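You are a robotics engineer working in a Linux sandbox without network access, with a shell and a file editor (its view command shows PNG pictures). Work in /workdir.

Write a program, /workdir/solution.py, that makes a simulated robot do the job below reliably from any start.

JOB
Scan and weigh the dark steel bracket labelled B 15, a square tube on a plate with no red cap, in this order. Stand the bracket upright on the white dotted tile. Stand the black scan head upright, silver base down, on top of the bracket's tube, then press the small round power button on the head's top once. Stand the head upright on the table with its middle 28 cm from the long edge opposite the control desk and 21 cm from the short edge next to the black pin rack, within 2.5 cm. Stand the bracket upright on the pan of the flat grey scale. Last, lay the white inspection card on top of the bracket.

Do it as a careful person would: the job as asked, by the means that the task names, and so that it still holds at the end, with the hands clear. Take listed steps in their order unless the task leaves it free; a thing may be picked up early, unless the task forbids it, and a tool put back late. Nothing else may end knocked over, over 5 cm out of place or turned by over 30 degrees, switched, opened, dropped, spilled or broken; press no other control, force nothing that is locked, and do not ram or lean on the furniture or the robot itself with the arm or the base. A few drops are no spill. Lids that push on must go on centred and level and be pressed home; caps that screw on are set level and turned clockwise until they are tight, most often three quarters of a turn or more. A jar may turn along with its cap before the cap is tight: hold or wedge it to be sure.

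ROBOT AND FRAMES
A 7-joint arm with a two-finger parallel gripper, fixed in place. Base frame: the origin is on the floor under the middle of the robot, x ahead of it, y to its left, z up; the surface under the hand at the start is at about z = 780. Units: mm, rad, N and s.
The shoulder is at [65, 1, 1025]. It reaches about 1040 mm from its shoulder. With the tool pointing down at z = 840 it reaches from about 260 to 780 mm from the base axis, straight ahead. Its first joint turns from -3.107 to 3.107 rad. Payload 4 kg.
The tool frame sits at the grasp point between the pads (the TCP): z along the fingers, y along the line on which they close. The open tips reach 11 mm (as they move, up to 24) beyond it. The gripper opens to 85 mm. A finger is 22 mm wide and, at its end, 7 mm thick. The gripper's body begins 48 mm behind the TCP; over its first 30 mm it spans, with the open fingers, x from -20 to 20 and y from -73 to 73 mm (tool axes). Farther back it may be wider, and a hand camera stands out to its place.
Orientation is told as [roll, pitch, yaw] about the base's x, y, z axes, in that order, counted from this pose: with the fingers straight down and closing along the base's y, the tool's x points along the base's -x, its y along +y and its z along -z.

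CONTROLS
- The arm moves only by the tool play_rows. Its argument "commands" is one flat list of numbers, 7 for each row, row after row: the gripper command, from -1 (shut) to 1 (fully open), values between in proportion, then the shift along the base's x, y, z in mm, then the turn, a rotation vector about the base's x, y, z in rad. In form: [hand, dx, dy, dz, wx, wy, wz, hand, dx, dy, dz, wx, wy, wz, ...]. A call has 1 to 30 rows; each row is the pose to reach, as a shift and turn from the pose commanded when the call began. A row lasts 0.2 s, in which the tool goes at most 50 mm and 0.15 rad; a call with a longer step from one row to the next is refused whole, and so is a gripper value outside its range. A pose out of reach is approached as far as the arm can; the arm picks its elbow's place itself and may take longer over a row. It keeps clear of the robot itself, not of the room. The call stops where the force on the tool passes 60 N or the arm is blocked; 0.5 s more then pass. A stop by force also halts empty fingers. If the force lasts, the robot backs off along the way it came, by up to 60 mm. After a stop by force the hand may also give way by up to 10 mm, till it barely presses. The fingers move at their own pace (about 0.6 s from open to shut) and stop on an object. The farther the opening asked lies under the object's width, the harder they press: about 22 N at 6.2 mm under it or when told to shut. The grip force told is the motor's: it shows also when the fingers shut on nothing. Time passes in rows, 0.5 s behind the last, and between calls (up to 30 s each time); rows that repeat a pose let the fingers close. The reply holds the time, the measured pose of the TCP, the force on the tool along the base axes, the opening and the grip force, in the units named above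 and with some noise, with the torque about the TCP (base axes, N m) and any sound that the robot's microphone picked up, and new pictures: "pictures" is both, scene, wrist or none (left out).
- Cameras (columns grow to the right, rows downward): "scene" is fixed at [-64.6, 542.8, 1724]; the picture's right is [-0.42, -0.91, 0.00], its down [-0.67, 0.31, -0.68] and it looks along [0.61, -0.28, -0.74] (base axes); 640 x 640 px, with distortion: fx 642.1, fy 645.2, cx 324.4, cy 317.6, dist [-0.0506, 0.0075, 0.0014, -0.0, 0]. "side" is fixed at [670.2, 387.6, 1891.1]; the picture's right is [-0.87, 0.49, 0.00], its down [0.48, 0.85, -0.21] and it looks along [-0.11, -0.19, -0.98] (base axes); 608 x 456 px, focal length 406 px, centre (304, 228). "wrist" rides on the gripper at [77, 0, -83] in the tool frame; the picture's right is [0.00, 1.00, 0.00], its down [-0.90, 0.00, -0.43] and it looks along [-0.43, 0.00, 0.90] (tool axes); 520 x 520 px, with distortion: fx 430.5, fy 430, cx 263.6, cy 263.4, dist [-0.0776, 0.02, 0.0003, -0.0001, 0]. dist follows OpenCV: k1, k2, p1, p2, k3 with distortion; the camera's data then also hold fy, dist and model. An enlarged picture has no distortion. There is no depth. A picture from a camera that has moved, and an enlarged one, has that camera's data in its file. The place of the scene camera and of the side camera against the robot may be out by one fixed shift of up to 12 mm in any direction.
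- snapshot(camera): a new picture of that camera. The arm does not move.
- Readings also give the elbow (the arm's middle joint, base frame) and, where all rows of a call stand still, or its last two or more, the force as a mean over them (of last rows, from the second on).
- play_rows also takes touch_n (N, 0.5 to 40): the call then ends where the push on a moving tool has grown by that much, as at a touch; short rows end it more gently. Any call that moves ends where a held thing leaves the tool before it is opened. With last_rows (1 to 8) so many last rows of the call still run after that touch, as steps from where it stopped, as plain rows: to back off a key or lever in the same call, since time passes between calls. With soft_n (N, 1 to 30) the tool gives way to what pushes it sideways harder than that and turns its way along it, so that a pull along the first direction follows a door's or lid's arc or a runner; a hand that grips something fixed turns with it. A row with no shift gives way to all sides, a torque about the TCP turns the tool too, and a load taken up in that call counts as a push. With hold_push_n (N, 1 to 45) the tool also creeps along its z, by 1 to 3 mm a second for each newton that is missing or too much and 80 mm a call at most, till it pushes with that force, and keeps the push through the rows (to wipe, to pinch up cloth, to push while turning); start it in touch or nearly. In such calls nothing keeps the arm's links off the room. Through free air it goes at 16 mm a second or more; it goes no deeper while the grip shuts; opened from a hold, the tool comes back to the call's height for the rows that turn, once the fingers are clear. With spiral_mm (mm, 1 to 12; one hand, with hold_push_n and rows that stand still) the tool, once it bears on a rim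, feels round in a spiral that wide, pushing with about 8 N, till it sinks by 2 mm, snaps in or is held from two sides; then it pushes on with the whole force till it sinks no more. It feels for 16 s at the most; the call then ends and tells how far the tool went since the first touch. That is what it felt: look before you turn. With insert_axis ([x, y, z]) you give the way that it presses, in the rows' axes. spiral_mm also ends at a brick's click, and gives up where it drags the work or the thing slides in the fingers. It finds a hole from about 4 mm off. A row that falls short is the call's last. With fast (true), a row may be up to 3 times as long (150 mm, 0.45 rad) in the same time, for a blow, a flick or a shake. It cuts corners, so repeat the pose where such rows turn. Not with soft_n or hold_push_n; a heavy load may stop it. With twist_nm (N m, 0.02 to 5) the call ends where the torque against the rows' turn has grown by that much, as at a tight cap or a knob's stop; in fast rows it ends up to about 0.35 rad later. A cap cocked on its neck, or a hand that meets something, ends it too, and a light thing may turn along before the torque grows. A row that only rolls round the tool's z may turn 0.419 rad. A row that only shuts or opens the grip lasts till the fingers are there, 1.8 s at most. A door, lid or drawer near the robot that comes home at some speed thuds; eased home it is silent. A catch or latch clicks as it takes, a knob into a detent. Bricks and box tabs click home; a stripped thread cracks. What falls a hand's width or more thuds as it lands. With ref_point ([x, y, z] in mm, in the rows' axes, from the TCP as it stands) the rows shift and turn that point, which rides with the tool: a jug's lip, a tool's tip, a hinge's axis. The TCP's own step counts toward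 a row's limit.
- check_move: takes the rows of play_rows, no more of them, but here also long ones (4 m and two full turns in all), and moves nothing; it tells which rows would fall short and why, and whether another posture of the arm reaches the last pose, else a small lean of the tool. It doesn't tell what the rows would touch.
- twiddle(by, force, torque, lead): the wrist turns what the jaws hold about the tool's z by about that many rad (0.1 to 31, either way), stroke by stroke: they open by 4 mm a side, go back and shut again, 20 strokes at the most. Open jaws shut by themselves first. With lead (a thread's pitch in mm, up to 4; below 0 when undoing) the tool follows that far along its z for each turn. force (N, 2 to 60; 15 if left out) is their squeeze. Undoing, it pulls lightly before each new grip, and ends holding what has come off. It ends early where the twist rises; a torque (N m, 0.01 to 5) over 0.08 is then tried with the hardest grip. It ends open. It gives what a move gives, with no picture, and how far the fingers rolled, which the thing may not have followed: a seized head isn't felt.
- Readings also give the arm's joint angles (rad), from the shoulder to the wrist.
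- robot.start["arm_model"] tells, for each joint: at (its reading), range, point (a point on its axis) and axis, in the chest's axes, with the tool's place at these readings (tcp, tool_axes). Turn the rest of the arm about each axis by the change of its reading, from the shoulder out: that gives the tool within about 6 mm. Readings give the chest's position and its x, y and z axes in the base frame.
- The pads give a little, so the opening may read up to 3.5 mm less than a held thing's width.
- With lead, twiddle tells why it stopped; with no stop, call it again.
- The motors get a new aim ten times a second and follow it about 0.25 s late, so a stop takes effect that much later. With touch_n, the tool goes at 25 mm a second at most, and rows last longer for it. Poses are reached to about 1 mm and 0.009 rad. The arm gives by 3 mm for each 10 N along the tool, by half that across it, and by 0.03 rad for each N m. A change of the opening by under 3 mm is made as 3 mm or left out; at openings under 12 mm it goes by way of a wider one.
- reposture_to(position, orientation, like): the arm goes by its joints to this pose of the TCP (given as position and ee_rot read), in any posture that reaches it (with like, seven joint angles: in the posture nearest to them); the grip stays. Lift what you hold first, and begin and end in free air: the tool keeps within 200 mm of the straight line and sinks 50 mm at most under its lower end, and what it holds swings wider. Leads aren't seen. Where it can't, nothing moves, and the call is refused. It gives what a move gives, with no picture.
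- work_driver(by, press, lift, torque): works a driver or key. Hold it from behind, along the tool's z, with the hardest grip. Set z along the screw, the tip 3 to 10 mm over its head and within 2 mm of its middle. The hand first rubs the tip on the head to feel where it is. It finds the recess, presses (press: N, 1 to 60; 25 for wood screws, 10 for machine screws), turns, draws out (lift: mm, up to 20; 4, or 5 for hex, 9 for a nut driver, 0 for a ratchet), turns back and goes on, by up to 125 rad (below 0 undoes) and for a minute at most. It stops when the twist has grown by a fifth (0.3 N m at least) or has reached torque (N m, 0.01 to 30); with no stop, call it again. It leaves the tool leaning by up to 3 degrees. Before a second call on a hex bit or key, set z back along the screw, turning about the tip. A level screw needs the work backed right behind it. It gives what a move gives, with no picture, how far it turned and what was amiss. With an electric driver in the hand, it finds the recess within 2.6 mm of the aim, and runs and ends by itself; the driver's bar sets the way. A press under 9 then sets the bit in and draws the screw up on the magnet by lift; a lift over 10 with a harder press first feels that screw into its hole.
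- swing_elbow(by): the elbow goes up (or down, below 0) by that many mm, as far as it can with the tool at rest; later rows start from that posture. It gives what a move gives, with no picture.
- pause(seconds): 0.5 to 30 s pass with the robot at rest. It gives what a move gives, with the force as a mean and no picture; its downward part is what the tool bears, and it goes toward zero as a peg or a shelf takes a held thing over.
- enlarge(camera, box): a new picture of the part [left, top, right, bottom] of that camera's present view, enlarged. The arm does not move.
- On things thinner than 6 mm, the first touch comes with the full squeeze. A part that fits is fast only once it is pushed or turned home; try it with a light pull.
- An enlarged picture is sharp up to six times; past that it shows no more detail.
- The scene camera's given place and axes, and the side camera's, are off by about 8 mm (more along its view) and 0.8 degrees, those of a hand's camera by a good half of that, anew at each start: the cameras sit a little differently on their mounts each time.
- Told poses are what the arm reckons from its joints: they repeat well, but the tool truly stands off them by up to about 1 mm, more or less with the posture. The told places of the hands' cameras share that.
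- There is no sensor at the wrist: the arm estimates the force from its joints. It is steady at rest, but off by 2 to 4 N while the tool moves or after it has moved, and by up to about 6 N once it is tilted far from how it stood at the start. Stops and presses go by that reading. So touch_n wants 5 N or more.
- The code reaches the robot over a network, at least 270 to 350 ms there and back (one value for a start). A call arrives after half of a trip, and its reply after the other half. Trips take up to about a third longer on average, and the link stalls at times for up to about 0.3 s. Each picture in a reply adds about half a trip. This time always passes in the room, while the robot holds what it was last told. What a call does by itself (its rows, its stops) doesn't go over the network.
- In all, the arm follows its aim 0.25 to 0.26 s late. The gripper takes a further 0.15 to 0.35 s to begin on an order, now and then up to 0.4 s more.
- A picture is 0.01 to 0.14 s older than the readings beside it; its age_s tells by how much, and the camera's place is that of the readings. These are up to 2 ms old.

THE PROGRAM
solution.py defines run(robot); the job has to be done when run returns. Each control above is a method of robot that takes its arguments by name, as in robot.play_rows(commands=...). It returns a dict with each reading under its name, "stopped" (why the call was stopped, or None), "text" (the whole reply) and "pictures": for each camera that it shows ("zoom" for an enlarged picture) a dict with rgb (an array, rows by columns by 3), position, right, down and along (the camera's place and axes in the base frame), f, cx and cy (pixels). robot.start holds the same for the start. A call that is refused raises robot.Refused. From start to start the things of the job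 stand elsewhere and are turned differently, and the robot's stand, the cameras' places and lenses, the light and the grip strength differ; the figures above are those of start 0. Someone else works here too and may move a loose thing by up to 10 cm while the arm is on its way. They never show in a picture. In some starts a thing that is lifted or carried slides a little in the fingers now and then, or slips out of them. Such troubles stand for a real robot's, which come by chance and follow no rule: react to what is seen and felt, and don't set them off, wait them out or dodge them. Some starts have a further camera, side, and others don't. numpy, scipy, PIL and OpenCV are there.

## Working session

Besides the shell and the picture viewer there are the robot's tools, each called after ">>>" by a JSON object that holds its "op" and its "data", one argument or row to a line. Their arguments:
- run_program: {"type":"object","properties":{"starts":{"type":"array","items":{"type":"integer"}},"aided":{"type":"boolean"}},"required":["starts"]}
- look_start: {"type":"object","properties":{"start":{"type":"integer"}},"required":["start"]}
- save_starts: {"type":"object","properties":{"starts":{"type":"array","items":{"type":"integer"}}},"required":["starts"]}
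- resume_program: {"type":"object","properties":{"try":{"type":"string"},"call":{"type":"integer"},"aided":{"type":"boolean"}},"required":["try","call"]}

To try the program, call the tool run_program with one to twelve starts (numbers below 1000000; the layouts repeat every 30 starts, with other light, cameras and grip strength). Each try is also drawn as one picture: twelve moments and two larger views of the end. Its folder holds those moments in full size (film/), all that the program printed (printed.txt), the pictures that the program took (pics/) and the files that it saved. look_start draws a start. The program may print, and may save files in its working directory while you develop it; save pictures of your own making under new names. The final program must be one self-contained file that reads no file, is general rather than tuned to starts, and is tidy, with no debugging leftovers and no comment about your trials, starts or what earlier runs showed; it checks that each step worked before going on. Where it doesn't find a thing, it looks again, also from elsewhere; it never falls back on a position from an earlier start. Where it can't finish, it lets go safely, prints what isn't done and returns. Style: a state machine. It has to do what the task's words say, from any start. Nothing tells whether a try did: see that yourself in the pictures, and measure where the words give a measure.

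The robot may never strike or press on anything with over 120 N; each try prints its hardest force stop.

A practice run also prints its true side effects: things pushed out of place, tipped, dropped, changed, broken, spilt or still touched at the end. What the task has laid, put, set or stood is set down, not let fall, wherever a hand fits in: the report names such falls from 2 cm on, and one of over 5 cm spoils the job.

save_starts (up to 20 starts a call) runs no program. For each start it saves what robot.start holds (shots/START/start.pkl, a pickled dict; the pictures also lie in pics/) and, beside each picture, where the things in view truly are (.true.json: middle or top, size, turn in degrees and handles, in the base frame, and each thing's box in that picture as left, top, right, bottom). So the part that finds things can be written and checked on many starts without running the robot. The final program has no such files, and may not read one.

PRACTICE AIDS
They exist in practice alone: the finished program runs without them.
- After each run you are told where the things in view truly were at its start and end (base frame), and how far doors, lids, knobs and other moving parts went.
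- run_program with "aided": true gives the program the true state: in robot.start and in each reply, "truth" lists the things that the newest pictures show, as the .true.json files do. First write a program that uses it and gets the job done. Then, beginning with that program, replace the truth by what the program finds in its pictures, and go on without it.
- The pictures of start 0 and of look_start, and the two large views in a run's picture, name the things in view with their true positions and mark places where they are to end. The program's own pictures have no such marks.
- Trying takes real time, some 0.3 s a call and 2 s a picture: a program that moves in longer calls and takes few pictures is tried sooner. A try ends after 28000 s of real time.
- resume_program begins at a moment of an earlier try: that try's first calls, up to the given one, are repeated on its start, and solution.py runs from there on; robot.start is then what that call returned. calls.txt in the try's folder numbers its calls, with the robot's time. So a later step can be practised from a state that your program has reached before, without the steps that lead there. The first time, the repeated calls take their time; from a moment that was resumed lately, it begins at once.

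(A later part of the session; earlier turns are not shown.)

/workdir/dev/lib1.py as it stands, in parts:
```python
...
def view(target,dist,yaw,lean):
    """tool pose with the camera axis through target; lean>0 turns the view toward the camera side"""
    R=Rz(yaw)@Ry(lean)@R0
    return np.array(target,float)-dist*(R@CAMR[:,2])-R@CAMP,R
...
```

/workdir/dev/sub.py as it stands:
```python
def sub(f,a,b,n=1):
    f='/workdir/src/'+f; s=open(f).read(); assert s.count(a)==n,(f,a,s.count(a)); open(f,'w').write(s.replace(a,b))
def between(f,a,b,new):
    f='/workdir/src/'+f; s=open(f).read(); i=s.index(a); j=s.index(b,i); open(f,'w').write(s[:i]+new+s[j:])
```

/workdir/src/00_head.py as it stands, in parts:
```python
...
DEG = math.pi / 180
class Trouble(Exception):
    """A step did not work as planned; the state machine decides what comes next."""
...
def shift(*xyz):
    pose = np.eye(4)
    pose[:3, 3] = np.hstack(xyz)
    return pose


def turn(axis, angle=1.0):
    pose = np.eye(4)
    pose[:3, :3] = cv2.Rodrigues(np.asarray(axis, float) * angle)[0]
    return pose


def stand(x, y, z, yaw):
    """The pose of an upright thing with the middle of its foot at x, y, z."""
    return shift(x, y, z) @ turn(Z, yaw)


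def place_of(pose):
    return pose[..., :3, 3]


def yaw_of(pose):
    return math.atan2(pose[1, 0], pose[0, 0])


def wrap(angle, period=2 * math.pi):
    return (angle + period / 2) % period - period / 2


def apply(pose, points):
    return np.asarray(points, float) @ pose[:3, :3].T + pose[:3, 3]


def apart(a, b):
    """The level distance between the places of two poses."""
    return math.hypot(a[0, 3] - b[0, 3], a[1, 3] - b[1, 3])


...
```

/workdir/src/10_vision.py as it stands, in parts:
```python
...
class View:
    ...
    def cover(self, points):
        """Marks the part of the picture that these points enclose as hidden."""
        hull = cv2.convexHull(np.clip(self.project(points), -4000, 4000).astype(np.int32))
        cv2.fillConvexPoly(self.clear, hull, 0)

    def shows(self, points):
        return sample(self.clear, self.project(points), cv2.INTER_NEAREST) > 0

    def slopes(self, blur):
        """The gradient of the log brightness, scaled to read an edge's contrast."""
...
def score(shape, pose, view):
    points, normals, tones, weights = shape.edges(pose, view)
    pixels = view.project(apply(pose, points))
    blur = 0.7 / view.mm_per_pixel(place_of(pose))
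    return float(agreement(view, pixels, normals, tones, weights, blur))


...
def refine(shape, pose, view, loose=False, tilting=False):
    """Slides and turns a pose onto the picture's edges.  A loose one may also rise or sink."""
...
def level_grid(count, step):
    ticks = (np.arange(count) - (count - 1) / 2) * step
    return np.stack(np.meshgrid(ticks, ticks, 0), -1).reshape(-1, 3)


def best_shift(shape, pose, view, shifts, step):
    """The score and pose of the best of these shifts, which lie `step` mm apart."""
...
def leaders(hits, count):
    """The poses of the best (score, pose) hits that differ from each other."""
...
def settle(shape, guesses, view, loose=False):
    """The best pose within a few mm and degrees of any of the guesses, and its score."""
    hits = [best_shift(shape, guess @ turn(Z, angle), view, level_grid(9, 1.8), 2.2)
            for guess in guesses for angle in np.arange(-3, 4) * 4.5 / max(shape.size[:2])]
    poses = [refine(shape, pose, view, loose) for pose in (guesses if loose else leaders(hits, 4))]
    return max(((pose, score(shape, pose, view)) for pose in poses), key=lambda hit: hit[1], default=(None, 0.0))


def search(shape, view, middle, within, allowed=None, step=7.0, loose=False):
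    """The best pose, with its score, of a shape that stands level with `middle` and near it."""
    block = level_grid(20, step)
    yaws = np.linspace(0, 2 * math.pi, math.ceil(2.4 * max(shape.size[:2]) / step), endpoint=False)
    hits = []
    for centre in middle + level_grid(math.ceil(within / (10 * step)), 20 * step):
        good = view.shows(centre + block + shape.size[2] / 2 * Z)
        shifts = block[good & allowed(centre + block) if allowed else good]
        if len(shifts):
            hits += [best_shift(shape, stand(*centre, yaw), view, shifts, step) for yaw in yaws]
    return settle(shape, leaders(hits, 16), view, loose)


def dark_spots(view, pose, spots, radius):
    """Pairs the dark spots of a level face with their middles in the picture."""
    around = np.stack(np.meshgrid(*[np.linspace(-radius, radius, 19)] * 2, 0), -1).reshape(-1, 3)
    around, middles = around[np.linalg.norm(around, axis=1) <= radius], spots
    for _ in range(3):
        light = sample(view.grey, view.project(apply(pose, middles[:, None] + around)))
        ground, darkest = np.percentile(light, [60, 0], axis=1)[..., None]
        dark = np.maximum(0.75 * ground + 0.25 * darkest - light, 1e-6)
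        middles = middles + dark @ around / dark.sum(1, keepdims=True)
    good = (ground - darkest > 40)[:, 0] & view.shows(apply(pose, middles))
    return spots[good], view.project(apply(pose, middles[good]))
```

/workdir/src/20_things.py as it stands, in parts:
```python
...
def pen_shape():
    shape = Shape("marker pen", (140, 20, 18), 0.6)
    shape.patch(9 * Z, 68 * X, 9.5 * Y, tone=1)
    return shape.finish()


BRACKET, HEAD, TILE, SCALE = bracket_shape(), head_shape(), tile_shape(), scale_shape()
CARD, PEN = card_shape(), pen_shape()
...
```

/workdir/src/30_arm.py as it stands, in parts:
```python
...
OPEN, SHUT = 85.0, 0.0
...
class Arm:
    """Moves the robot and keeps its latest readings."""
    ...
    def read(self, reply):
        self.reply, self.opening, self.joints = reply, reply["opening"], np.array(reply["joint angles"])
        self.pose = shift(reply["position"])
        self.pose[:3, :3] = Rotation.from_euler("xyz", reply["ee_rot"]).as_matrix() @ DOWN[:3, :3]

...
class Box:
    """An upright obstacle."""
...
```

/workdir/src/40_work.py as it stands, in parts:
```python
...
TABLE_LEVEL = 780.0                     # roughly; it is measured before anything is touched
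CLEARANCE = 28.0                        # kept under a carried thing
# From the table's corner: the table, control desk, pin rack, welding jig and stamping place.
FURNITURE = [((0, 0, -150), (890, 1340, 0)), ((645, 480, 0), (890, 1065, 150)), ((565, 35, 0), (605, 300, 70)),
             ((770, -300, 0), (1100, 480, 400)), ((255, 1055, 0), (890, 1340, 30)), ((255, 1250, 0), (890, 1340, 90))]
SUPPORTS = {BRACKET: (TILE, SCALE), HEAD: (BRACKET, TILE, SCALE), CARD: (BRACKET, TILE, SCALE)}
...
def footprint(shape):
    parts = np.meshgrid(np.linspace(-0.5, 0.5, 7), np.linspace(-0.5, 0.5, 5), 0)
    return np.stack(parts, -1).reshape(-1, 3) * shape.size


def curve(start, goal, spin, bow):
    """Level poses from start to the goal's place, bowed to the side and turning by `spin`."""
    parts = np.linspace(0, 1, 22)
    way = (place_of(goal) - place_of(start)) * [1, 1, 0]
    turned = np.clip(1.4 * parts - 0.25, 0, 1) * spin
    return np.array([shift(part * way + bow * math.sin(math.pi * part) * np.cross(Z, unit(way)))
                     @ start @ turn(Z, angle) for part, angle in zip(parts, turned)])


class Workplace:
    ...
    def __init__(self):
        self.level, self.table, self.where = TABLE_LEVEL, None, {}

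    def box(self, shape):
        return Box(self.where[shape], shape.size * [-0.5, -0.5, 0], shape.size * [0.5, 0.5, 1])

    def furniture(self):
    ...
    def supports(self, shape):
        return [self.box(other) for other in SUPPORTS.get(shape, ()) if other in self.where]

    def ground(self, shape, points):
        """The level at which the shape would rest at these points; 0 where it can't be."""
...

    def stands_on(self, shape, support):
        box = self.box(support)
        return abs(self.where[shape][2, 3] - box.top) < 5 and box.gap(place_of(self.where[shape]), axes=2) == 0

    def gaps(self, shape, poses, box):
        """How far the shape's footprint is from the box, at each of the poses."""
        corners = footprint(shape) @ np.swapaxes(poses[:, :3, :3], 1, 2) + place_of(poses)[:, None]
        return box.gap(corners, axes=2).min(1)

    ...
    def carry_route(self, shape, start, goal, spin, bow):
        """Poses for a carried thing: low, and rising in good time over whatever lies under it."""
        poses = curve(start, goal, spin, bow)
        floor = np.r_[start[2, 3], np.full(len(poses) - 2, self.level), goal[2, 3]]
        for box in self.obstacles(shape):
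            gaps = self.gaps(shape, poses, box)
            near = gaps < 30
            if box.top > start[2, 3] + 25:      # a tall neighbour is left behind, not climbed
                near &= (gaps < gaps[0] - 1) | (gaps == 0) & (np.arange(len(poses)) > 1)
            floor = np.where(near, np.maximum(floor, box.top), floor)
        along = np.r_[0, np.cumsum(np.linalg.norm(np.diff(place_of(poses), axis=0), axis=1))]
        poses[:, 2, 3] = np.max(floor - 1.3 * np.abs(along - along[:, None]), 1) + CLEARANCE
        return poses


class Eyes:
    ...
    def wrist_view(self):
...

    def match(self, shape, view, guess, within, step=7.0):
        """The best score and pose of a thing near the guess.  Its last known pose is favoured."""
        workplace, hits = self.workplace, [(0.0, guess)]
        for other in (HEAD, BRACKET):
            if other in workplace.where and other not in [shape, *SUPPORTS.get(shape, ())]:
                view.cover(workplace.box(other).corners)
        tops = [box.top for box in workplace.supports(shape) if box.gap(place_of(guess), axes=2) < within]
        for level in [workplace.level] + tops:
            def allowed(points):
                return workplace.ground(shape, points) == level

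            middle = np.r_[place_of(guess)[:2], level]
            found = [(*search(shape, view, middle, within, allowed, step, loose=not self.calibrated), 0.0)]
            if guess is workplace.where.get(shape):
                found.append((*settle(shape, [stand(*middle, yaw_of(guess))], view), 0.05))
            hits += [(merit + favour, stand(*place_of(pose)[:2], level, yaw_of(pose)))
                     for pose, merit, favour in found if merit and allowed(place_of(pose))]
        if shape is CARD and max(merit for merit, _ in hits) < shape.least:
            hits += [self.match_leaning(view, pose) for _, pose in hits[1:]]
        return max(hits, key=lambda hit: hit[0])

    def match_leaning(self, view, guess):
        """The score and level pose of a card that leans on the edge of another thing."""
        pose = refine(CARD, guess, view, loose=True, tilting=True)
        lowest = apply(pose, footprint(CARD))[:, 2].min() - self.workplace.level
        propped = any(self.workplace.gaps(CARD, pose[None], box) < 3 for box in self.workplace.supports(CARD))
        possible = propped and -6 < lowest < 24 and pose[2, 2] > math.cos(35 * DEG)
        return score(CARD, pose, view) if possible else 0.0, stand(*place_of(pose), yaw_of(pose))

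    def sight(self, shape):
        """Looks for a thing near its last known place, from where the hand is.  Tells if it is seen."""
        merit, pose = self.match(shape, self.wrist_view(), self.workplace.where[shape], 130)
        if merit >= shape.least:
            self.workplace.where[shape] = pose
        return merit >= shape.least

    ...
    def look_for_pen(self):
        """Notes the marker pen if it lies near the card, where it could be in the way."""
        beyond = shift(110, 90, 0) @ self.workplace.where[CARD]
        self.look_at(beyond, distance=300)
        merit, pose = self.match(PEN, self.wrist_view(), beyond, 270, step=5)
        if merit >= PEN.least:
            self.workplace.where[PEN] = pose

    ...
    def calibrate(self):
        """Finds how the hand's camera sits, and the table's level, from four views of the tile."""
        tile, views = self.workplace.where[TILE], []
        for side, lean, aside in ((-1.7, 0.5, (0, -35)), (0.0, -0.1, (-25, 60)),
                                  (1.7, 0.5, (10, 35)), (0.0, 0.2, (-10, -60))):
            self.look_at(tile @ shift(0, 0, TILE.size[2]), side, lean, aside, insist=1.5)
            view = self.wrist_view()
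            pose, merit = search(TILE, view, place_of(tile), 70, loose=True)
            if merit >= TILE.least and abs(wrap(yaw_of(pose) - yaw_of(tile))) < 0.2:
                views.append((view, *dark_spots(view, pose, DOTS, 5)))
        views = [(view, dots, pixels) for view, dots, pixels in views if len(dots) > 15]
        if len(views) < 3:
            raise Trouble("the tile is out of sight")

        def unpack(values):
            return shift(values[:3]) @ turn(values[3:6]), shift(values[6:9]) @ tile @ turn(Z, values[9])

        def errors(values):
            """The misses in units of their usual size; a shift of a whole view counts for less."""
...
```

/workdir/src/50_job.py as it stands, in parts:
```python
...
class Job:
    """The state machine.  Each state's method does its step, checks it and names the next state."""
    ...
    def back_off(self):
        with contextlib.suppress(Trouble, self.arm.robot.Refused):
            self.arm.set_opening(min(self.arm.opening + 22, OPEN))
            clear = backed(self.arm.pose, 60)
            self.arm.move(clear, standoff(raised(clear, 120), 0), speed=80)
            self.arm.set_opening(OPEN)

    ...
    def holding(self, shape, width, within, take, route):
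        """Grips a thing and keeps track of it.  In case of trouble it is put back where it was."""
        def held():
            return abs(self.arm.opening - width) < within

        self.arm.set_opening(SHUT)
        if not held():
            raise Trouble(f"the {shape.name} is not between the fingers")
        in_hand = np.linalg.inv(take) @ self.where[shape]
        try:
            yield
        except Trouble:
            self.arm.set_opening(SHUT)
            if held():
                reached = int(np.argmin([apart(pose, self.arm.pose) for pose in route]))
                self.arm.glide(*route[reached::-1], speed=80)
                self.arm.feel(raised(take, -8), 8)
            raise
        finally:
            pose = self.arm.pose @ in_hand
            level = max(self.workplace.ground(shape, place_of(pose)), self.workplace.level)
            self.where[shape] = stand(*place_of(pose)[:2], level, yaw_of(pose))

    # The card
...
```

```bash
cd /workdir; cat > /tmp/e1.py <<'EOF'
exec(open('/workdir/dev/sub.py').read())
between('10_vision.py','def search(shape','def dark_spots','''def search(shape, view, plane, within, allowed=None, step=7.0, loose=False):
    """The best pose, with its score, of a shape that stands on a frame's xy plane, near its origin."""
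    block = level_grid(20, step) @ plane[:3, :3].T
    yaws = np.linspace(0, 2 * math.pi, math.ceil(2.4 * max(shape.size[:2]) / step), endpoint=False)
    hits = []
    for centre in level_grid(math.ceil(within / (10 * step)), 20 * step):
        places = apply(plane, centre) + block
        good = view.shows(places + shape.size[2] / 2 * Z)
        shifts = block[good & allowed(places) if allowed else good]
        if len(shifts):
            hits += [best_shift(shape, plane @ stand(*centre, yaw), view, shifts, step) for yaw in yaws]
    return settle(shape, leaders(hits, 16), view, loose)


''')
sub('00_head.py','''def wrap(angle''','''def upright(pose, level):
    return stand(*place_of(pose)[:2], level, yaw_of(pose))


def wrap(angle''')
between('40_work.py','''    def match(self, shape''','''    def sight(self''','''    def match(self, shape, view, guess, within, step=7.0):
        """The best score and pose of a thing near the guess.  Its last known pose is favoured."""
        workplace, hits = self.workplace, [(0.0, guess)]
        for other in (HEAD, BRACKET):
            if other in workplace.where and other not in [shape, *SUPPORTS.get(shape, ())]:
                view.cover(workplace.box(other).corners)
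        tops = [box.top for box in workplace.supports(shape) if box.gap(place_of(guess), axes=2) < within]
        for level in [workplace.level] + tops:
            def allowed(points):
                return workplace.ground(shape, points) == level

            plane = shift(*place_of(guess)[:2], level)
            found = [(*search(shape, view, plane, within, allowed, step, loose=not self.calibrated), 0.0)]
            if guess is workplace.where.get(shape):
                found.append((*settle(shape, [upright(guess, level)], view), 0.05))
            hits += [(merit + favour, upright(pose, level))
                     for pose, merit, favour in found if merit and allowed(place_of(pose))]
        if shape in workplace.handled and within < 300 and max(merit for merit, _ in hits) < shape.least + 0.25:
            hits += self.match_leaning(shape, view, [pose for _, pose in hits])
        return max(hits, key=lambda hit: hit[0])

    def match_leaning(self, shape, view, guesses):
        """Scores and poses of a thing that may have come to lean on the tile or the scale."""
        workplace = self.workplace

        def allowed(points):
            return (points[:, 2] > workplace.level + 3) & (points[:, 2] < workplace.level + 20)

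        found = [search(shape, view, slope, 140, allowed) for slope in workplace.slopes()
                 if apart(slope, guesses[0]) < 220]
        guesses = guesses + leaders([(merit, pose) for pose, merit in found if merit], 4)
        poses = [refine(shape, guess, view, loose=True, tilting=True) for guess in guesses]
        return [(score(shape, pose, view) - 0.03, pose) for pose in poses if workplace.leans(shape, pose)]

''')
sub('40_work.py','search(TILE, view, place_of(tile), 70','search(TILE, view, tile, 70')
sub('40_work.py','''        self.level, self.table, self.where = TABLE_LEVEL, None, {}

    def box(self, shape):
        return Box(self.where[shape], shape.size * [-0.5, -0.5, 0], shape.size * [0.5, 0.5, 1])
''','''        self.level, self.table, self.where, self.handled = TABLE_LEVEL, None, {}, set()

    def box(self, shape, margin=0):
        return Box(self.where[shape], shape.size * [-0.5, -0.5, 0] - margin, shape.size * [0.5, 0.5, 1] + margin)
''')
sub('40_work.py','''    def stands_on(self''','''    def slopes(self):
        """Planes that fall from an edge of the tile or the scale down to the table."""
        return [self.where[shape] @ turn(Z, quarter * math.pi / 2)
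                @ shift(shape.size[quarter % 2] / 2, 0, shape.size[2]) @ turn(Y, lean * DEG)
                for shape in (TILE, SCALE) for quarter in range(4) for lean in (8, 14, 21)]

    def leans(self, shape, pose):
        """Whether the shape could rest in this tilted pose, propped up by the tile or the scale."""
        lowest = apply(pose, footprint(shape))[:, 2].min() - self.level
        gap = min(self.gaps(shape, pose[None], self.box(other))[0] for other in (TILE, SCALE))
        return gap < 3 and -7 < lowest < 24 and 2.5 * DEG < math.acos(min(pose[2, 2], 1)) < 35 * DEG

    def stands_on(self''')
sub('40_work.py','''                     @ start @ turn(Z, angle) for part''','''                     @ upright(start, start[2, 3]) @ turn(Z, angle) for part''')
sub('40_work.py','''np.maximum(floor, box.top), floor)''','''np.maximum(floor, box.top + SAG), floor)''')
sub('40_work.py','''CLEARANCE = 28.0                        # kept under a carried thing
''','''CLEARANCE = 28.0                        # kept under a carried thing
SAG = 7.0                               # more of it over other things, in case it sinks in the fingers
''')
sub('40_work.py','''        merit, pose = self.match(PEN, self.wrist_view(), beyond, 270, step=5)
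''','''        view = self.wrist_view()
        for shape in (CARD, SCALE, TILE):
            view.cover(self.workplace.box(shape, margin=5).corners)
        merit, pose = self.match(PEN, view, beyond, 270, step=5)
''')
sub('20_things.py','(140, 20, 18), 0.6)','(140, 20, 18), 0.47)')
sub('50_job.py','''            pose = self.arm.pose @ in_hand
            level = max(self.workplace.ground(shape, place_of(pose)), self.workplace.level)
            self.where[shape] = stand(*place_of(pose)[:2], level, yaw_of(pose))
''','''            pose = self.arm.pose @ in_hand
            self.where[shape] = upright(pose, max(self.workplace.ground(shape, place_of(pose)), self.workplace.level))
            self.workplace.handled.add(shape)
''')
EOF
python3 /tmp/e1.py; cat > dev/drops.py <<'EOF'


# ---- practice only: lets the carried thing fall over an edge, again and again
def _run(robot):
    job, rng = Job(robot), np.random.default_rng(int(abs(robot.start['position'][0]) * 10))
    move, todo = Arm.move, {'n': 0}

    def dropping(self, *poses, **options):
        if len(poses) > 10 and self.asked_opening == SHUT and todo['n'] and self.opening > 50:
            shape = todo['shape']
            in_hand = np.linalg.inv(self.pose) @ upright(job.where[shape], 0)
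            things = np.array([p @ np.linalg.inv(todo['grip']) for p in poses])
            boxes = [job.workplace.box(s) for s in (TILE, SCALE)]
            ks = [k for k, p in enumerate(things) if any(4 < b.gap(place_of(p), axes=2) < 45 for b in boxes)
                  and (shape is BRACKET or job.workplace.gaps(HEAD, p[None], job.workplace.box(BRACKET))[0] > 0)]
            if ks:
                todo['n'] -= 1
                move(self, *poses[:rng.choice(ks) + 1], **options)
                self.set_opening(self.opening + 9)
                print('DROPPED', shape.name)
                raise Trouble('dropped')
        return move(self, *poses, **options)
    Arm.move = dropping
    holding = Job.holding

    @contextlib.contextmanager
    def hold(self, shape, width, within, take, route):
        todo['shape'], todo['grip'] = shape, np.linalg.inv(self.where[shape]) @ take
        set_opening = self.arm.set_opening
        with holding(self, shape, width, within, take, route):
            self.arm.set_opening = lambda o: set_opening(o if o else self.arm.opening)
            try:
                yield
            finally:
                if self.arm.asked_opening == SHUT:
                    del self.arm.set_opening
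    Job.holding = hold

    def attempt(name):
        for _ in range(5):
            try:
                return getattr(job, name)()
            except (Trouble, robot.Refused) as e:
                print('Could not', name, e)
                job.arm.__dict__.pop('set_opening', None)
                job.back_off()
                if 'nowhere' in str(e):
                    raise SystemError
    try:
        for name in ('calibrate', 'measure_table', 'survey'):
            attempt(name)
        for name in PLAN:
            todo['n'] = 1
            attempt(name)
    except SystemError:
        pass


PLAN = ['bracket_to_tile', 'bracket_to_scale'] * 3
EOF
sh dev/build.sh dev/drops.py; export OMP_NUM_THREADS=1 OPENBLAS_NUM_THREADS=1; timeout 500 python3 dev/mock.py 0 30 | cut -c1-170
```

```text
1591 solution.py
 0  11s 106 |BT 1.4 J 0.4 |HB 0.5 1.9 J |PB 0.8 |HT 0.3 |BS 0.0 0.4 |CE 0.0 1.6 1.3 1.3 1.3 |CB 0.0 0.7 |FC 0.0 0.5
 1  13s 129 |BT 0.2 0.3 |HB 0.4 NONE |HR 10.1(skew 12) J |HB 0.4 0.7 |PB 1.2 |HT 1.3 |BS 0.0 0.0 |CE 0.0 4.7 1.3 0.0 0.0 0.8 |CB 0.0 2.8 J |FC 0.0 0.6
 2  11s 119 |BT 1.4 J 0.8 |HB 0.4 NONE |HR 1.6 J |HB 0.4 0.8 |PB 1.3 |HT 1.2 |BS 0.0 0.0 |CE 0.0 2.8 0.0 0.0 0.0 |CB 0.0 2.1 |FC 0.0 0.5
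 3  13s 121 |BT 1.0 1.0 J |HB 0.0 NONE |HR 1.7(skew 3) |HB 0.3 2.3 J |PB 0.5 |HT 0.5 |BS 0.0 0.5 |CE 0.0 2.2 0.0 0.2 1.3 |CB 0.0 0.6 |FC 0.0 0.5
 4  14s 107 |BT 1.7 J 0.6 |HB 0.6 NONE |HR 0.3 |HB 0.5 1.2 |PB 0.9 |HT 0.5 |BS 0.0 0.4 |CE 0.0 4.0 1.3 1.3 |CB 0.0 3.4 J |FC 0.0 0.4
 5  13s 115 |BT 0.1 1.5 |HB 0.0 1.9 J |PB 2.9 J |HT 3.2 |BS 0.0 0.5 |CE 0.2 4.8 0.0 0.0 0.0 0.7 |CB 0.0 3.1 J |FC 0.0 0.5
 6   9s 107 |BT 0.0 0.0 |HB 0.0 2.0 J |PB 0.9 |HT 1.2 |BS 0.1 0.0 |CE 0.0 1.5 1.3 0.7 0.8 |CB 0.0 0.6 |FC 0.0 0.5
 7   9s 105 |BT 0.3 0.0 |HB 0.5 1.8 J |PB 0.9 |HT 0.6 |BS 0.0 0.4 |CE 0.0 2.4 0.7 0.0 0.0 |CB 0.0 1.5 |FC 0.0 0.5
 8  13s 112 |BT 0.0 0.0 |HB 0.0 NONE |HR 1.5 J |HB 0.1 2.3 |PB 0.2 |HT 0.1 |BS 0.0 0.7 |CE 0.0 3.4 0.0 0.0 |CB 0.0 2.0 |FC 0.0 0.5
 9   9s 107 |BT 0.2 0.0 |HB 0.5 3.2 J |PB 0.6 |HT 0.9 |BS 0.2 0.4 |CE 0.0 1.6 1.3 1.3 1.3 |CB 0.0 0.7 |FC 0.0 0.5
10  13s 105 |BT 0.0 0.5 |HB 0.0 2.1 J |PB 3.2 J |HT 4.0 |BS 0.8 0.5 |CE 0.0 4.0 0.0 0.7 2.0 |CB 0.0 2.5 J |FC 0.1 0.5
11  12s 97 |BT 0.0 0.4 |HB 0.0 2.2 J |PB 0.6 |HT 0.7 |BS 0.0 0.9 |CE 0.0 1.0 1.3 1.3 |CB 0.0 0.6 |FC 0.0 0.4
12  17s 109 |BT 0.2 0.0 |HB 0.4 NONE |HR 1.4 J |HB 0.4 1.7 |PB 2.1 |HT 4.8 |BS 0.0 0.8 |CE 0.0 2.6 2.0 1.3 |CB 0.0 2.3 J |FC 0.0 0.5
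13  12s 120 |BT 0.0 0.0 |HB 0.2 NONE |HR 1.4 J |HB 0.2 0.1 |PB 0.4 |HT 1.0 |BS 0.0 0.4 |CE 0.3 2.3 0.0 0.0 0.0 |CB 0.0 0.9 |FC 0.0 0.5
14  11s 97 |BT 0.0 0.4 |HB 0.0 8.4 J |PB 0.4 |HT 0.4 |BS 0.0 0.0 |CE 0.0 3.1 0.0 0.7 |CB 0.0 2.4 J |FC 0.0 0.6
15  12s 110 |BT 0.0 0.0 |HB 0.4 NONE |HR 0.9 |HB 0.7 1.3 J |PB 1.6 |HT 2.0 |BS 0.3 0.0 |CE 0.0 1.8 2.0 0.7 |CB 0.0 2.0 |FC 0.0 0.5
16  10s 109 |BT 0.5 0.2 |HB 0.5 2.8 J |PB 1.7 |HT 1.1 |BS 0.0 0.4 |CE 0.0 2.0 0.7 0.7 1.3 |CB 0.0 0.9 |FC 0.0 0.4
17  11s 107 |BT 0.0 0.2 |HB 0.0 3.4 J |PB 0.7 |HT 0.5 |BS 0.5 0.0 |CE 0.2 3.2 0.0 0.7 0.8 |CB 0.5 3.9 J |FC 0.7 0.4
18  17s 121 |BT 1.4 0.1 |HB 0.6 NONE |HR 1.1 J |HB 0.0 0.7 |PB 0.4 |HT 0.3 |BS 0.0 0.4 |CE 0.0 3.3 2.0 1.3 1.3 |CB 0.0 2.4 J |FC 0.0 0.5
19  11s 111 |BT 0.4 0.4 |HB 0.0 1.3 |PB 1.0 |HT 2.2 J |BS 0.0 0.4 |CE 0.0 1.7 1.3 1.3 1.3 |CB 0.0 0.6 |FC 0.0 0.5
20  11s 113 |BT 0.0 0.0 |HB 0.0 NONE |HR 3.5(skew 6) |HB 0.0 0.3 |PB 0.4 |HT 0.2 |BS 0.0 0.0 |CE 0.0 2.5 1.3 1.3 |CB 0.0 2.1 J |FC 0.0 0.6
21  10s 103 |BT 1.0 J 0.2 |HB 0.0 3.3 J |PB 0.6 |HT 1.0 |BS 0.1 0.0 |CE 0.0 4.3 0.0 0.0 0.7 |CB 0.0 2.8 |FC 0.0 0.4
22  10s 97 |BT 0.2 0.0 |HB 0.4 1.7 J |PB 0.5 |HT 0.3 |BS 0.0 0.4 |CE 0.0 1.6 0.7 0.7 |CB 0.0 0.9 |FC 0.0 0.5
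23  14s 121 |BT 0.0 0.2 |HB 0.1 NONE |HR 1.2 J |HB 0.2 1.8 |PB 0.2 |HT 0.4 |BS 0.0 0.4 |CE 0.0 2.4 2.0 1.3 0.0 |CB 0.0 2.1 |FC 0.0 0.5
24  12s 118 |BT 0.0 0.0 |HB 0.0 1.7 J |PB 0.7 |HT 0.9 |BS 0.0 0.4 |CE 0.4 3.7 1.3 0.0 0.0 0.0 |CB 0.0 2.8 |FC 0.0 0.4
25  11s 110 |BT 0.2 0.2 |HB 0.4 1.8 J |PB 0.1 |HT 0.2 |BS 0.0 0.4 |CE 0.0 1.4 2.0 1.3 0.7 |CB 0.0 0.8 |FC 0.0 0.5
26  16s 121 |BT 0.0 0.0 |HB 0.0 NONE |HR 0.5 |HB 0.1 2.8 J |PB 0.0 |HT 0.7 |BS 0.0 0.8 |CE 0.5 3.0 0.0 0.0 0.0 |CB 0.0 1.4 |FC 0.0 0.5
27  11s 111 |BT 0.2 0.0 |HB 0.4 NONE |HR 6.5(skew 12) |HB 0.4 0.7 |PB 2.0 |HT 3.5 |BS 0.7 0.0 |CE 0.0 2.5 1.3 0.7 |CB 0.0 1.1 |FC 0.0 0.6
28  14s 121 |BT 0.0 0.0 |HB 0.4 NONE |HR 1.5 J |HB 0.4 1.8 |PB 0.4 |HT 0.3 |BS 0.0 0.8 |CE 0.1 0.9 2.0 1.3 0.8 |CB 0.0 0.6 |FC 0.0 0.5
29  10s 95 |BT 0.4 0.9 |HB 0.0 2.5 J |PB 0.2 |HT 0.3 |BS 0.4 0.0 |CE 0.0 3.4 0.0 0.7 |CB 0.5 3.3 J |FC 0.9 0.5
```

>>> {"op": "run_program", "data": {
  "starts": [130,137],
  "aided": true
}}

```text
start 130: the program ran to its end; ended at 823 s after 305 calls; force stops 0; side effects: none; picture: runs/022_start130/film.png
truly, at the start (base frame, mm): welded bracket middle [365.0, -81.0, 815.0], turned 108.0 degrees; calibration tile middle [291.0, 159.0, 788.0], turned 84.0 degrees; black scan head middle [656.0, 69.0, 868.0], turned -90.0 degrees; scan head power button middle [675.0, 20.0, 923.0], slid to -0.0 (shut 0.0, open 2.0); welding table top top [665.0, 340.0, 780.0], turned -180.0 degrees; parts scale pan top [627.0, 262.0, 798.0], turned -180.0 degrees; index card middle [494.0, 475.0, 781.0], turned -140.0 degrees; pack catch lever middle [656.0, 79.0, 964.0], turned to 0.0 degrees (shut 0.0, open 90.0); battery pack middle [656.0, 107.0, 939.0], turned -90.0 degrees
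truly, at the end (base frame, mm): welded bracket middle [624.0, 271.0, 833.0], turned 92.0 degrees; calibration tile middle [291.0, 159.0, 788.0], turned 84.0 degrees; black scan head middle [656.0, 69.0, 868.0], turned -90.0 degrees; scan head power button middle [675.0, 20.0, 923.0], slid to -0.0 (shut 0.0, open 2.0); welding table top top [665.0, 340.0, 780.0], turned -180.0 degrees; parts scale pan top [627.0, 262.0, 798.0], turned -180.0 degrees; index card middle [494.0, 475.0, 781.0], turned -140.0 degrees; battery pack middle [656.0, 107.0, 939.0], turned -90.0 degrees; pack catch lever middle [656.0, 79.0, 964.0], turned to 0.0 degrees (shut 0.0, open 90.0); parts scale middle [627.0, 280.0, 789.0], turned -180.0 degrees; parts scale tare button middle [572.0, 366.0, 799.0], slid to -0.0 (shut 0.0, open 2.0); emergency stop button middle [920.0, 285.0, 870.0], slid to 0.0 (shut 0.0, open 8.0); reset button middle [915.0, 395.0, 844.0], slid to -0.0 (shut 0.0, open 4.0); marker pen middle [657.0, 600.0, 789.0], turned -180.0 degrees; far clamp lever middle [1010.0, 233.0, 858.0], turned to 0.0 degrees (shut 0.0, open 90.0); hatch down button middle [915.0, 505.0, 844.0], slid to -0.0 (shut 0.0, open 4.0)
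truly, parts that move: scan head power button slides from 0 (shut) to 2 (open) mm: -0 at the start, -0 to -0 on the way, -0 at the end; pack catch lever turns from 0 (shut) to 90 (open) degrees: 0 at the start, 0 to 0 on the way, 0 at the end; parts scale tare button slides from 0 (shut) to 2 (open) mm: -0 at the start, -0 to -0 on the way, -0 at the end; near clamp arm turns from 0 (shut) to 55 (open) degrees: -0.3 at the start, -0.3 to -0.3 on the way, -0.3 at the end; emergency stop button slides from 0 (shut) to 8 (open) mm: 0 at the start, 0 to 0 on the way, 0 at the end; reset button slides from 0 (shut) to 4 (open) mm: -0 at the start, -0 to -0 on the way, -0 at the end; hatch down button slides from 0 (shut) to 4 (open) mm: -0 at the start, -0 to -0 on the way, -0 at the end; far clamp lever turns from 0 (shut) to 90 (open) degrees: 0 at the start, 0 to 0 on the way, 0 at the end
Could not
Could not
Could not
Could not
Could not
Could not
Could not
Could not
Could not
Could not

start 137: the program ran to its end; ended at 750 s after 274 calls; force stops 0; side effects: none; picture: runs/022_start137/film.png
truly, at the start (base frame, mm): welded bracket middle [366.0, 29.0, 815.0], turned -107.0 degrees; calibration tile middle [378.0, 245.0, 788.0], turned -93.0 degrees; black scan head middle [679.0, 5.0, 868.0], turned -90.0 degrees; scan head power button middle [698.0, -43.0, 923.0], slid to -0.0 (shut 0.0, open 2.0); welding table top top [615.0, 340.0, 780.0], turned 180.0 degrees; parts scale pan top [546.0, 262.0, 798.0], turned 180.0 degrees; index card middle [451.0, 500.0, 781.0], turned 99.0 degrees
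truly, at the end (base frame, mm): welded bracket middle [544.0, 254.0, 833.0], turned -112.0 degrees; calibration tile middle [378.0, 245.0, 788.0], turned -93.0 degrees; black scan head middle [679.0, 5.0, 868.0], turned -90.0 degrees; scan head power button middle [698.0, -43.0, 923.0], slid to -0.0 (shut 0.0, open 2.0); welding table top top [615.0, 340.0, 780.0], turned 180.0 degrees; parts scale pan top [546.0, 262.0, 798.0], turned 180.0 degrees; index card middle [451.0, 500.0, 781.0], turned 99.0 degrees; parts scale middle [546.0, 280.0, 789.0], turned 180.0 degrees; battery pack middle [679.0, 43.0, 939.0], turned -90.0 degrees; parts scale tare button middle [491.0, 366.0, 799.0], slid to -0.0 (shut 0.0, open 2.0); pack catch lever middle [679.0, 16.0, 964.0], turned to 0.0 degrees (shut 0.0, open 90.0); emergency stop button middle [870.0, 285.0, 870.0], slid to 0.0 (shut 0.0, open 8.0); reset button middle [865.0, 395.0, 844.0], slid to -0.0 (shut 0.0, open 4.0); marker pen middle [576.0, 600.0, 789.0], turned 180.0 degrees
truly, parts that move: scan head power button slides from 0 (shut) to 2 (open) mm: -0 at the start, -0 to -0 on the way, -0 at the end; parts scale tare button slides from 0 (shut) to 2 (open) mm: -0 at the start, -0 to -0 on the way, -0 at the end; pack catch lever turns from 0 (shut) to 90 (open) degrees: 0 at the start, 0 to 0 on the way, 0 at the end; emergency stop button slides from 0 (shut) to 8 (open) mm: 0 at the start, 0 to 0 on the way, 0 at the end; near clamp arm turns from 0 (shut) to 55 (open) degrees: -0.3 at the start, -0.3 to -0.3 on the way, -0.3 at the end; reset button slides from 0 (shut) to 4 (open) mm: -0 at the start, -0 to -0 on the way, -0 at the end; near clamp lever turns from 0 (shut) to 90 (open) degrees: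 0 at the start, 0 to 0 on the way, 0 at the end; far clamp lever turns from 0 (shut) to 90 (open) degrees: 0 at the start, 0 to 0 on the way, 0 at the end
Could not
Could not
Could not
Could not
Could not
Could not
Could not
```

```bash
cd /workdir; cat > dev/droplog.py <<'EOF'
import sys,glob,re
for f in sorted(glob.glob(f'/workdir/runs/{int(sys.argv[1]):03d}_start*/log.txt')):
    print('==',f); on=0; last=''
    for l in open(f):
        l=l.rstrip()
        t=re.search(r'\[(bracket|scan head|tile|scale|card) \(.*',l)
        if t: last=t[0]
        if l.startswith('DROPPED'): on=1; print('DROP',last)
        elif l.startswith('Could') and 'dropped' not in l: print('  ',l[:120],last)
        elif on and l.startswith('  SIGHT') and ' tile ' not in l and ' scale ' not in l: print('    ',re.sub(r'\s+',' ',re.sub(r'\[[^]]*\] err','err',l[8:])))
        elif on and l.startswith('confirm'): print('    ',l)
        elif on and re.search(r' play 4 .* op (5|7)\d\.\d [1-9]\d',l): print('     gripped',re.search(r'op .*? q',l)[0],t[0] if t else ''); on=0
        elif t and t[1] in('tile','scale'): print('   MOVED',t[0])
EOF
python3 dev/droplog.py 22
```

```text
== /workdir/runs/022_start130/log.txt
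DROP [bracket (305.0, 104.0, 831.0, 112.0, 4)]
     bracket 130 0.60 err [ 5.6 9.5 16.7] 1.7
     bracket 130 0.61 err [ 4.5 9.3 13.7] 1.3
     confirm bracket 0.13 6.3
   Could not bracket_to_tile the bracket is not where it was seen [bracket (307.0, 44.0, 823.0, 106.0, 9)]
     bracket 130 0.56 err [2.5 7.7 7.9] -0.9
     bracket 130 0.49 err [ 1.1 -1.1 -0.4] 92.4
     bracket 130 0.54 err [3.4 7.5 7.4] -0.5
     bracket 130 0.49 err [-0.8 -1.7 -0.4] 93.0
   Could not bracket_to_tile the bracket is not where it was seen [bracket (307.0, 44.0, 823.0, 106.0, 9)]
     bracket 130 0.54 err [3.1 7.5 7.8] -0.7
     bracket 130 0.55 err [2.8 6.6 6.7] 0.4
     bracket 130 0.59 err [1.6 5.1 3.1] 0.6
     confirm bracket 0.53 0.5
     bracket 130 0.64 err [-0. 0.6 -0.4] -0.1
     bracket 130 0.84 err [-1.3 2.4 -0.4] 0.1
     bracket 130 0.79 err [-1. 2.4 -0.4] -0.1
     confirm bracket 0.71 0.2
     gripped op 55.9 44.7 q 
DROP [bracket (486.0, 217.0, 824.0, 104.0, 12)]
     bracket 130 0.57 err [ 8.3 2.8 10.4] 0.3
     bracket 130 0.60 err [ 8.2 2. 13.7] -0.0
     bracket 130 0.65 err [ 8.3 1.9 11.8] 0.3
     confirm bracket 0.72 0.3
     gripped op 59.9 44.4 q [bracket (486.0, 215.0, 824.0, 104.0, 12)]
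   Could not bracket_to_scale a move was cut short (stopped in row 7: the held thing left the tool; the commanded pose is n [bracket (494.0, 312.0, 825.0, 118.0, 10)]
DROP [bracket (373.0, 192.0, 828.0, 95.0, 6)]
     bracket 130 0.68 err [-8.7 3.2 12.3] -0.1
     bracket 130 0.75 err [-8.1 3.8 10.7] -0.7
     confirm bracket 0.74 0.6
     gripped op 55.9 44.5 q 
DROP [bracket (340.0, 235.0, 826.0, 96.0, 11)]
     bracket 130 0.53 err [ 1. -6.6 17.6] 0.5
     bracket 130 0.51 err [ 2.4 -5.2 14.5] 1.6
     confirm bracket 0.62 0.2
     bracket 130 0.74 err [ 1.2 0.1 -0.4] 1.1
     bracket 130 0.76 err [-0.2 0.2 -0.4] 0.4
     bracket 130 0.80 err [-0.1 0.4 -0.4] 0.2
     confirm bracket 0.69 0.2
     gripped op 59.9 44.5 q 
DROP [bracket (508.0, 285.0, 825.0, 91.0, 15)]
     bracket 130 0.62 err [ 8.3 -0.6 13.7] -0.5
     bracket 130 0.77 err [ 7.2 -0.7 14.4] -0.7
     bracket 130 0.56 err [ 7.4 1.3 -0.4] 2.1
     confirm bracket 0.42 1.7
     gripped op 70.3 41.2 q 
   Could not bracket_to_tile the bracket is not between the fingers [bracket (508.0, 285.0, 825.0, 91.0, 15)]
DROP [bracket (508.0, 292.0, 825.0, 90.0, 15)]
     bracket 130 0.76 err [ 7.8 -0.4 14.5] -0.4
     bracket 130 0.54 err [10. 1.3 4.7] 0.4
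     confirm bracket 0.5 0.4
     bracket 130 0.75 err [-0.1 0.3 -0.4] -0.3
== /workdir/runs/022_start137/log.txt
DROP [bracket (370.0, 154.0, 825.0, -109.0, 9)]
     bracket 130 0.78 err [ 0.9 3. 15. ] -0.6
     bracket 130 0.74 err [2.3 4.3 4.3] -0.4
     confirm bracket 0.55 0.3
     gripped op 57.1 21.0 q 
   Could not bracket_to_tile there is nothing to set it on [bracket (372.0, 154.0, 826.0, -110.0, 8)]
DROP [bracket (437.0, 244.0, 832.0, -112.0, 1)]
     bracket 130 0.57 err [3.5 5.2 4.4] -0.3
     bracket 130 0.67 err [ 3.1 -1.5 -6.6] -0.1
     confirm bracket 0.55 1.1
     gripped op 58.0 21.1 q 
DROP [bracket (450.0, 243.0, 833.0, -112.0, 2)]
     bracket 130 0.64 err [ 1.5 -1.7 9.4] -0.3
     bracket 130 0.61 err [ 3.1 -3.1 -4.4] -1.2
     confirm bracket 0.52 0.2
     gripped op 56.8 21.4 q 
DROP [bracket (417.0, 255.0, 832.0, -111.0, 1)]
     bracket 130 0.61 err [ 0.8 0.6 -2.9] 0.1
     bracket 130 0.72 err [ 1. -1.2 3.4] 0.2
     bracket 130 0.59 err [ 0.9 -1. 2.3] 0.2
     confirm bracket 0.59 0.2
     gripped op 56.0 21.9 q 
DROP [bracket (421.0, 244.0, 832.0, -113.0, 1)]
     bracket 130 0.62 err [ 1.1 -1.7 8.2] 0.4
     bracket 130 0.59 err [ 0.7 -1.6 0.1] -0.8
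     confirm bracket 0.46 1.4
     gripped op 56.0 21.6 q 
DROP [bracket (443.0, 240.0, 833.0, -114.0, 1)]
     bracket 130 0.56 err [-6.5 3.6 -1.3] -0.7
     bracket 130 0.47 err [-5.5 3.1 2.1] -0.0
     confirm bracket 0.44 1.7
     gripped op 59.9 21.3 q 
```

```bash
cd /workdir; f() { grep -v '^  SEE\|snapshot' $1 | sed -E 's/ T\[[^]]*\]//; s/ q( -?[0-9]\.[0-9]){7}//; s/stopped in row [0-9]+: the force on the tool changed[^]]*/touch/' | cut -c1-190; }; f runs/022_start137/log.txt | awk '/DROPPED/{n++} n==1' | sed -n '6,26p'; echo; f runs/022_start130/log.txt | awk '/DROPPED/{n++} n==2' | sed -n '12,40p'; echo;  f runs/022_start130/log.txt | awk '/DROPPED/{n++} n==1' | sed -n '1,14p;48,62p'
```

```text
   . 59 150s play 4  p[374.9, 166.1, 1060.8] F[-0.4, 0.2, -0.3] op 85.1 0.2  
STATE bracket_to_tile cpu 19
  PLAN 0.0 [0.66] None cpu 0.1
   . 60 154s play 11  p[408.4, 267.9, 1045.2] F[-0.4, -1.5, -1.2] op 85.1 0.0  
  SIGHT tile 270 0.71  [377.8 244.5 780.1] err [-0.2 -0.5  0.1] -0.2
  PLAN 0.0 [(0.0, 57.5, 0), [377.84, 244.5, 796.14], 0.0, 0] None cpu 0.7
   . 62 162s play 26  p[377.6, 174.4, 1085.8] F[-1.8, -0.5, 0.0] op 85.1 0.0  
   . 63 163s play 4  p[374.9, 166.2, 1088.6] F[0.2, 0.2, 0.3] op 85.1 0.1  
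  SIGHT bracket 130 0.78  [373.7 165.3 795. ] err [ 0.9  3.  15. ] -0.6
   . 65 170s play 9  p[367.9, 137.8, 960.4] F[-0.1, 0.5, -0.1] op 85.1 0.0  
  SIGHT bracket 130 0.74  [375.2 166.6 784.3] err [2.3 4.3 4.3] -0.4
   . 67 178s play 9  p[373.1, 155.7, 881.7] F[-0.9, -0.5, 0.6] op 85.1 0.0  
confirm bracket 0.55 0.3
   . 69 182s play 13 {'touch_n': 10} p[373.8, 160.5, 831.7] F[-1.6, -0.3, -0.8] op 85.1 0.1  
   . 70 184s play 4  p[373.9, 160.9, 832.8] F[-1.1, -0.7, 3.4] op 57.1 21.0  
   . 71 187s play 11  p[375.6, 166.7, 880.0] F[-1.1, -0.5, -5.7] op 56.8 20.5   [bracket (373.0, 158.0, 873.0, -109.0, 3)]
   . 72 190s play 8  p[377.6, 244.7, 881.1] F[-0.9, -1.0, -4.8] op 56.8 20.3   [bracket (374.0, 236.0, 874.0, -109.0, 3)]
   . 73 195s play 23 {'touch_n': 8} p[377.9, 245.2, 839.6] F[-1.2, -0.2, 2.9] op 56.3 19.7   [bracket (375.0, 236.0, 832.0, -108.0, 2)]
   . 74 197s play 4  p[378.0, 245.3, 839.5] F[-1.1, -0.1, 2.8] op 56.3 19.5  
   . 75 200s play 12  p[375.0, 165.8, 877.6] F[-0.5, 0.4, -4.5] op 56.3 19.8   [bracket (372.0, 157.0, 870.0, -109.0, 2)]
   . 76 206s play 26 {'touch_n': 8} p[374.5, 162.2, 834.7] F[-1.9, -0.5, -3.6] op 56.3 20.0 ['touch]  [bracket (372.0, 154.0, 826.0, -110.0, 8)]

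   . 110 287s play 9  p[499.1, 223.7, 1087.5] F[0.7, -0.8, -0.8] op 85.1 0.1  
  SIGHT bracket 130 0.57  [496.4 211.3 790.4] err [ 8.3  2.8 10.4] 0.3
  PLAN 0.0 [(0.0, 57.5, 0), [627.71, 263.02, 797.56], 0.0, 70] None cpu 0.7
   . 112 294s play 7  p[438.6, 199.5, 1092.6] F[0.6, -0.6, -0.4] op 85.1 0.0  
  SIGHT bracket 130 0.60  [496.3 210.5 793.7] err [ 8.2  2.  13.7] -0.0
   . 114 300s play 9  p[461.0, 200.9, 957.7] F[0.0, -1.2, 0.2] op 85.1 0.1  
  SIGHT bracket 130 0.65  [496.4 210.4 791.8] err [ 8.3  1.9 11.8] 0.3
   . 116 305s play 8  p[475.9, 206.2, 887.8] F[0.5, -2.6, -0.2] op 85.1 0.1  
confirm bracket 0.72 0.3
   . 118 309s play 13 {'touch_n': 10} p[487.1, 207.5, 838.7] F[2.0, 0.1, 0.0] op 85.1 0.0  
   . 119 311s play 4  p[486.9, 208.0, 839.3] F[1.5, -0.8, 1.2] op 59.9 44.4   [bracket (486.0, 215.0, 824.0, 104.0, 12)]
   . 120 314s play 10  p[496.4, 210.5, 880.0] F[-0.4, -0.6, -4.0] op 59.9 44.8   [bracket (487.0, 216.0, 846.0, 104.0, 6)]
   . 121 317s play 14  p[525.1, 291.2, 891.3] F[0.1, -1.1, 1.9] op 0.0 34.0 ['stopped in row 7: the held thing left the tool; the commanded pose is ']  [bracket (494.0, 312.0, 825.0, 118.0, 
   . 122 318s play 4  p[525.1, 291.2, 891.3] F[0.2, -1.2, 2.1] op 0.0 34.8  
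Could not bracket_to_scale a move was cut short (stopped in row 7: the held thing left the tool; the commanded pose is now the measured one)
   . 123 320s play 4  p[524.2, 290.8, 890.5] F[2.2, -1.5, 1.9] op 21.8 0.1  
   . 124 325s play 16  p[523.9, 290.4, 1069.9] F[0.5, -0.6, -0.9] op 21.8 0.1  
   . 125 327s play 4  p[523.9, 290.4, 1069.8] F[0.7, -0.6, -1.1] op 85.1 0.2  
STATE bracket_to_scale cpu 59
  PLAN 0.0 [0.46] None cpu 0.1
   . 126 330s play 7  p[616.1, 274.7, 1047.9] F[-0.1, 0.5, -0.3] op 85.1 0.1  
  SIGHT scale 270 0.68  [625.8 281.1 779.6] err [-1.2  1.1 -0.4] 0.0
  PLAN 0.0 [(0.0, 57.5, 0), [625.85, 263.06, 797.56], 0.0, 0] None cpu 0.7
   . 128 334s play 8  p[524.6, 292.3, 1088.3] F[1.0, -0.7, -1.0] op 85.1 0.1  
  SIGHT bracket 130 0.68  [504.5 306.3 794.9] err [ 7.4  1.  14.9] 0.2
  PLAN 0.0 [(0.0, 57.5, 0), [625.85, 263.06, 797.56], 0.0, 0] None cpu 0.6
   . 130 343s play 23  p[451.8, 308.2, 1097.7] F[0.8, -1.2, 0.7] op 85.1 0.1  
  SIGHT bracket 130 0.69  [502.5 306.7 791.2] err [ 5.4  1.5 11.2] 0.1
   . 132 349s play 9  p[470.3, 309.4, 956.2] F[1.5, -0.2, -0.5] op 85.1 0.1  

DROPPED bracket
   . 45 114s play 4  p[309.8, 100.6, 878.0] F[0.6, 0.9, -0.1] op 69.6 0.2  
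Could not bracket_to_tile dropped
   . 46 116s play 4  p[309.8, 100.6, 878.0] F[0.3, 1.3, -0.2] op 85.1 0.1   [bracket (305.0, 95.0, 829.0, 112.0, 13)]
   . 47 120s play 16  p[324.5, 105.4, 1057.0] F[-1.7, 1.1, -0.5] op 85.1 0.0  
   . 48 122s play 4  p[324.4, 105.4, 1056.7] F[-1.7, 1.1, -0.4] op 85.1 0.2  
STATE bracket_to_tile cpu 13
  PLAN 0.0 [0.6] None cpu 0.1
   . 49 125s play 8  p[324.4, 182.0, 1044.1] F[0.7, 0.2, -0.1] op 85.1 0.0  
  SIGHT tile 270 0.65  [292.  159.4 779.6] err [ 1.   0.4 -0.4] 0.0
  PLAN 0.4 [(0.4, 57.5, 0), [291.97, 159.42, 795.56], 0.0, 0] None cpu 0.8
   . 51 129s play 8  p[373.6, 122.2, 1078.9] F[0.0, 1.6, -0.5] op 85.1 0.0  
  SIGHT bracket 130 0.60  [313.9  96.4 796.7] err [ 5.6  9.5 16.7] 1.7
   . 53 135s play 9  p[335.8, 75.9, 960.7] F[-0.3, 0.1, -0.5] op 85.1 0.0  
  PLAN 0.4 [(0.4, 57.5, 0), [291.87, 159.36, 795.56], 0.0, 0] None cpu 0.8
   . 76 197s play 6  p[378.8, 19.6, 1087.1] F[-0.4, -0.5, -0.2] op 85.1 0.0  
  SIGHT bracket 130 0.55  [312.2  42.2 786.7] err [2.8 6.6 6.7] 0.4
   . 78 202s play 9  p[341.6, 25.1, 949.3] F[-1.1, -0.3, 0.0] op 85.1 0.0  
  SIGHT bracket 130 0.59  [311.   40.7 783.1] err [1.6 5.1 3.1] 0.6
   . 80 207s play 8  p[322.2, 32.5, 879.3] F[0.1, 0.7, -0.6] op 85.1 0.1  
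confirm bracket 0.53 0.5
   . 82 211s play 13 {'touch_n': 10} p[310.1, 34.7, 830.5] F[-0.3, 0.3, 0.9] op 85.1 0.1  
   . 83 214s play 4  p[310.3, 34.9, 831.5] F[-1.1, 0.6, 3.8] op 61.0 43.6  
   . 84 217s play 10  p[311.0, 40.3, 878.0] F[0.4, 0.0, -5.3] op 59.9 39.7   [bracket (308.0, 47.0, 867.0, 107.0, 2)]
   . 85 219s play 10  p[291.9, 160.0, 878.6] F[-0.5, -0.2, -3.6] op 59.9 39.6   [bracket (289.0, 167.0, 868.0, 107.0, 2)]
   . 86 225s play 22 {'touch_n': 8} p[291.8, 159.6, 843.1] F[-0.8, 1.4, -2.0] op 59.9 40.2 ['touch]  [bracket (289.0, 167.0, 832.0, 106.0, 2)]
   . 87 227s play 4  p[291.8, 159.6, 843.0] F[-0.6, 1.2, -0.7] op 85.1 0.0   [bracket (290.0, 167.0, 831.0, 106.0, 0)]
   . 88 229s play 9  p[305.7, 163.1, 896.5] F[0.5, 0.0, -0.9] op 85.1 0.1  
   . 89 232s play 10  p[347.0, 173.6, 1056.0] F[-0.5, -0.8, 0.4] op 85.1 0.0  
```

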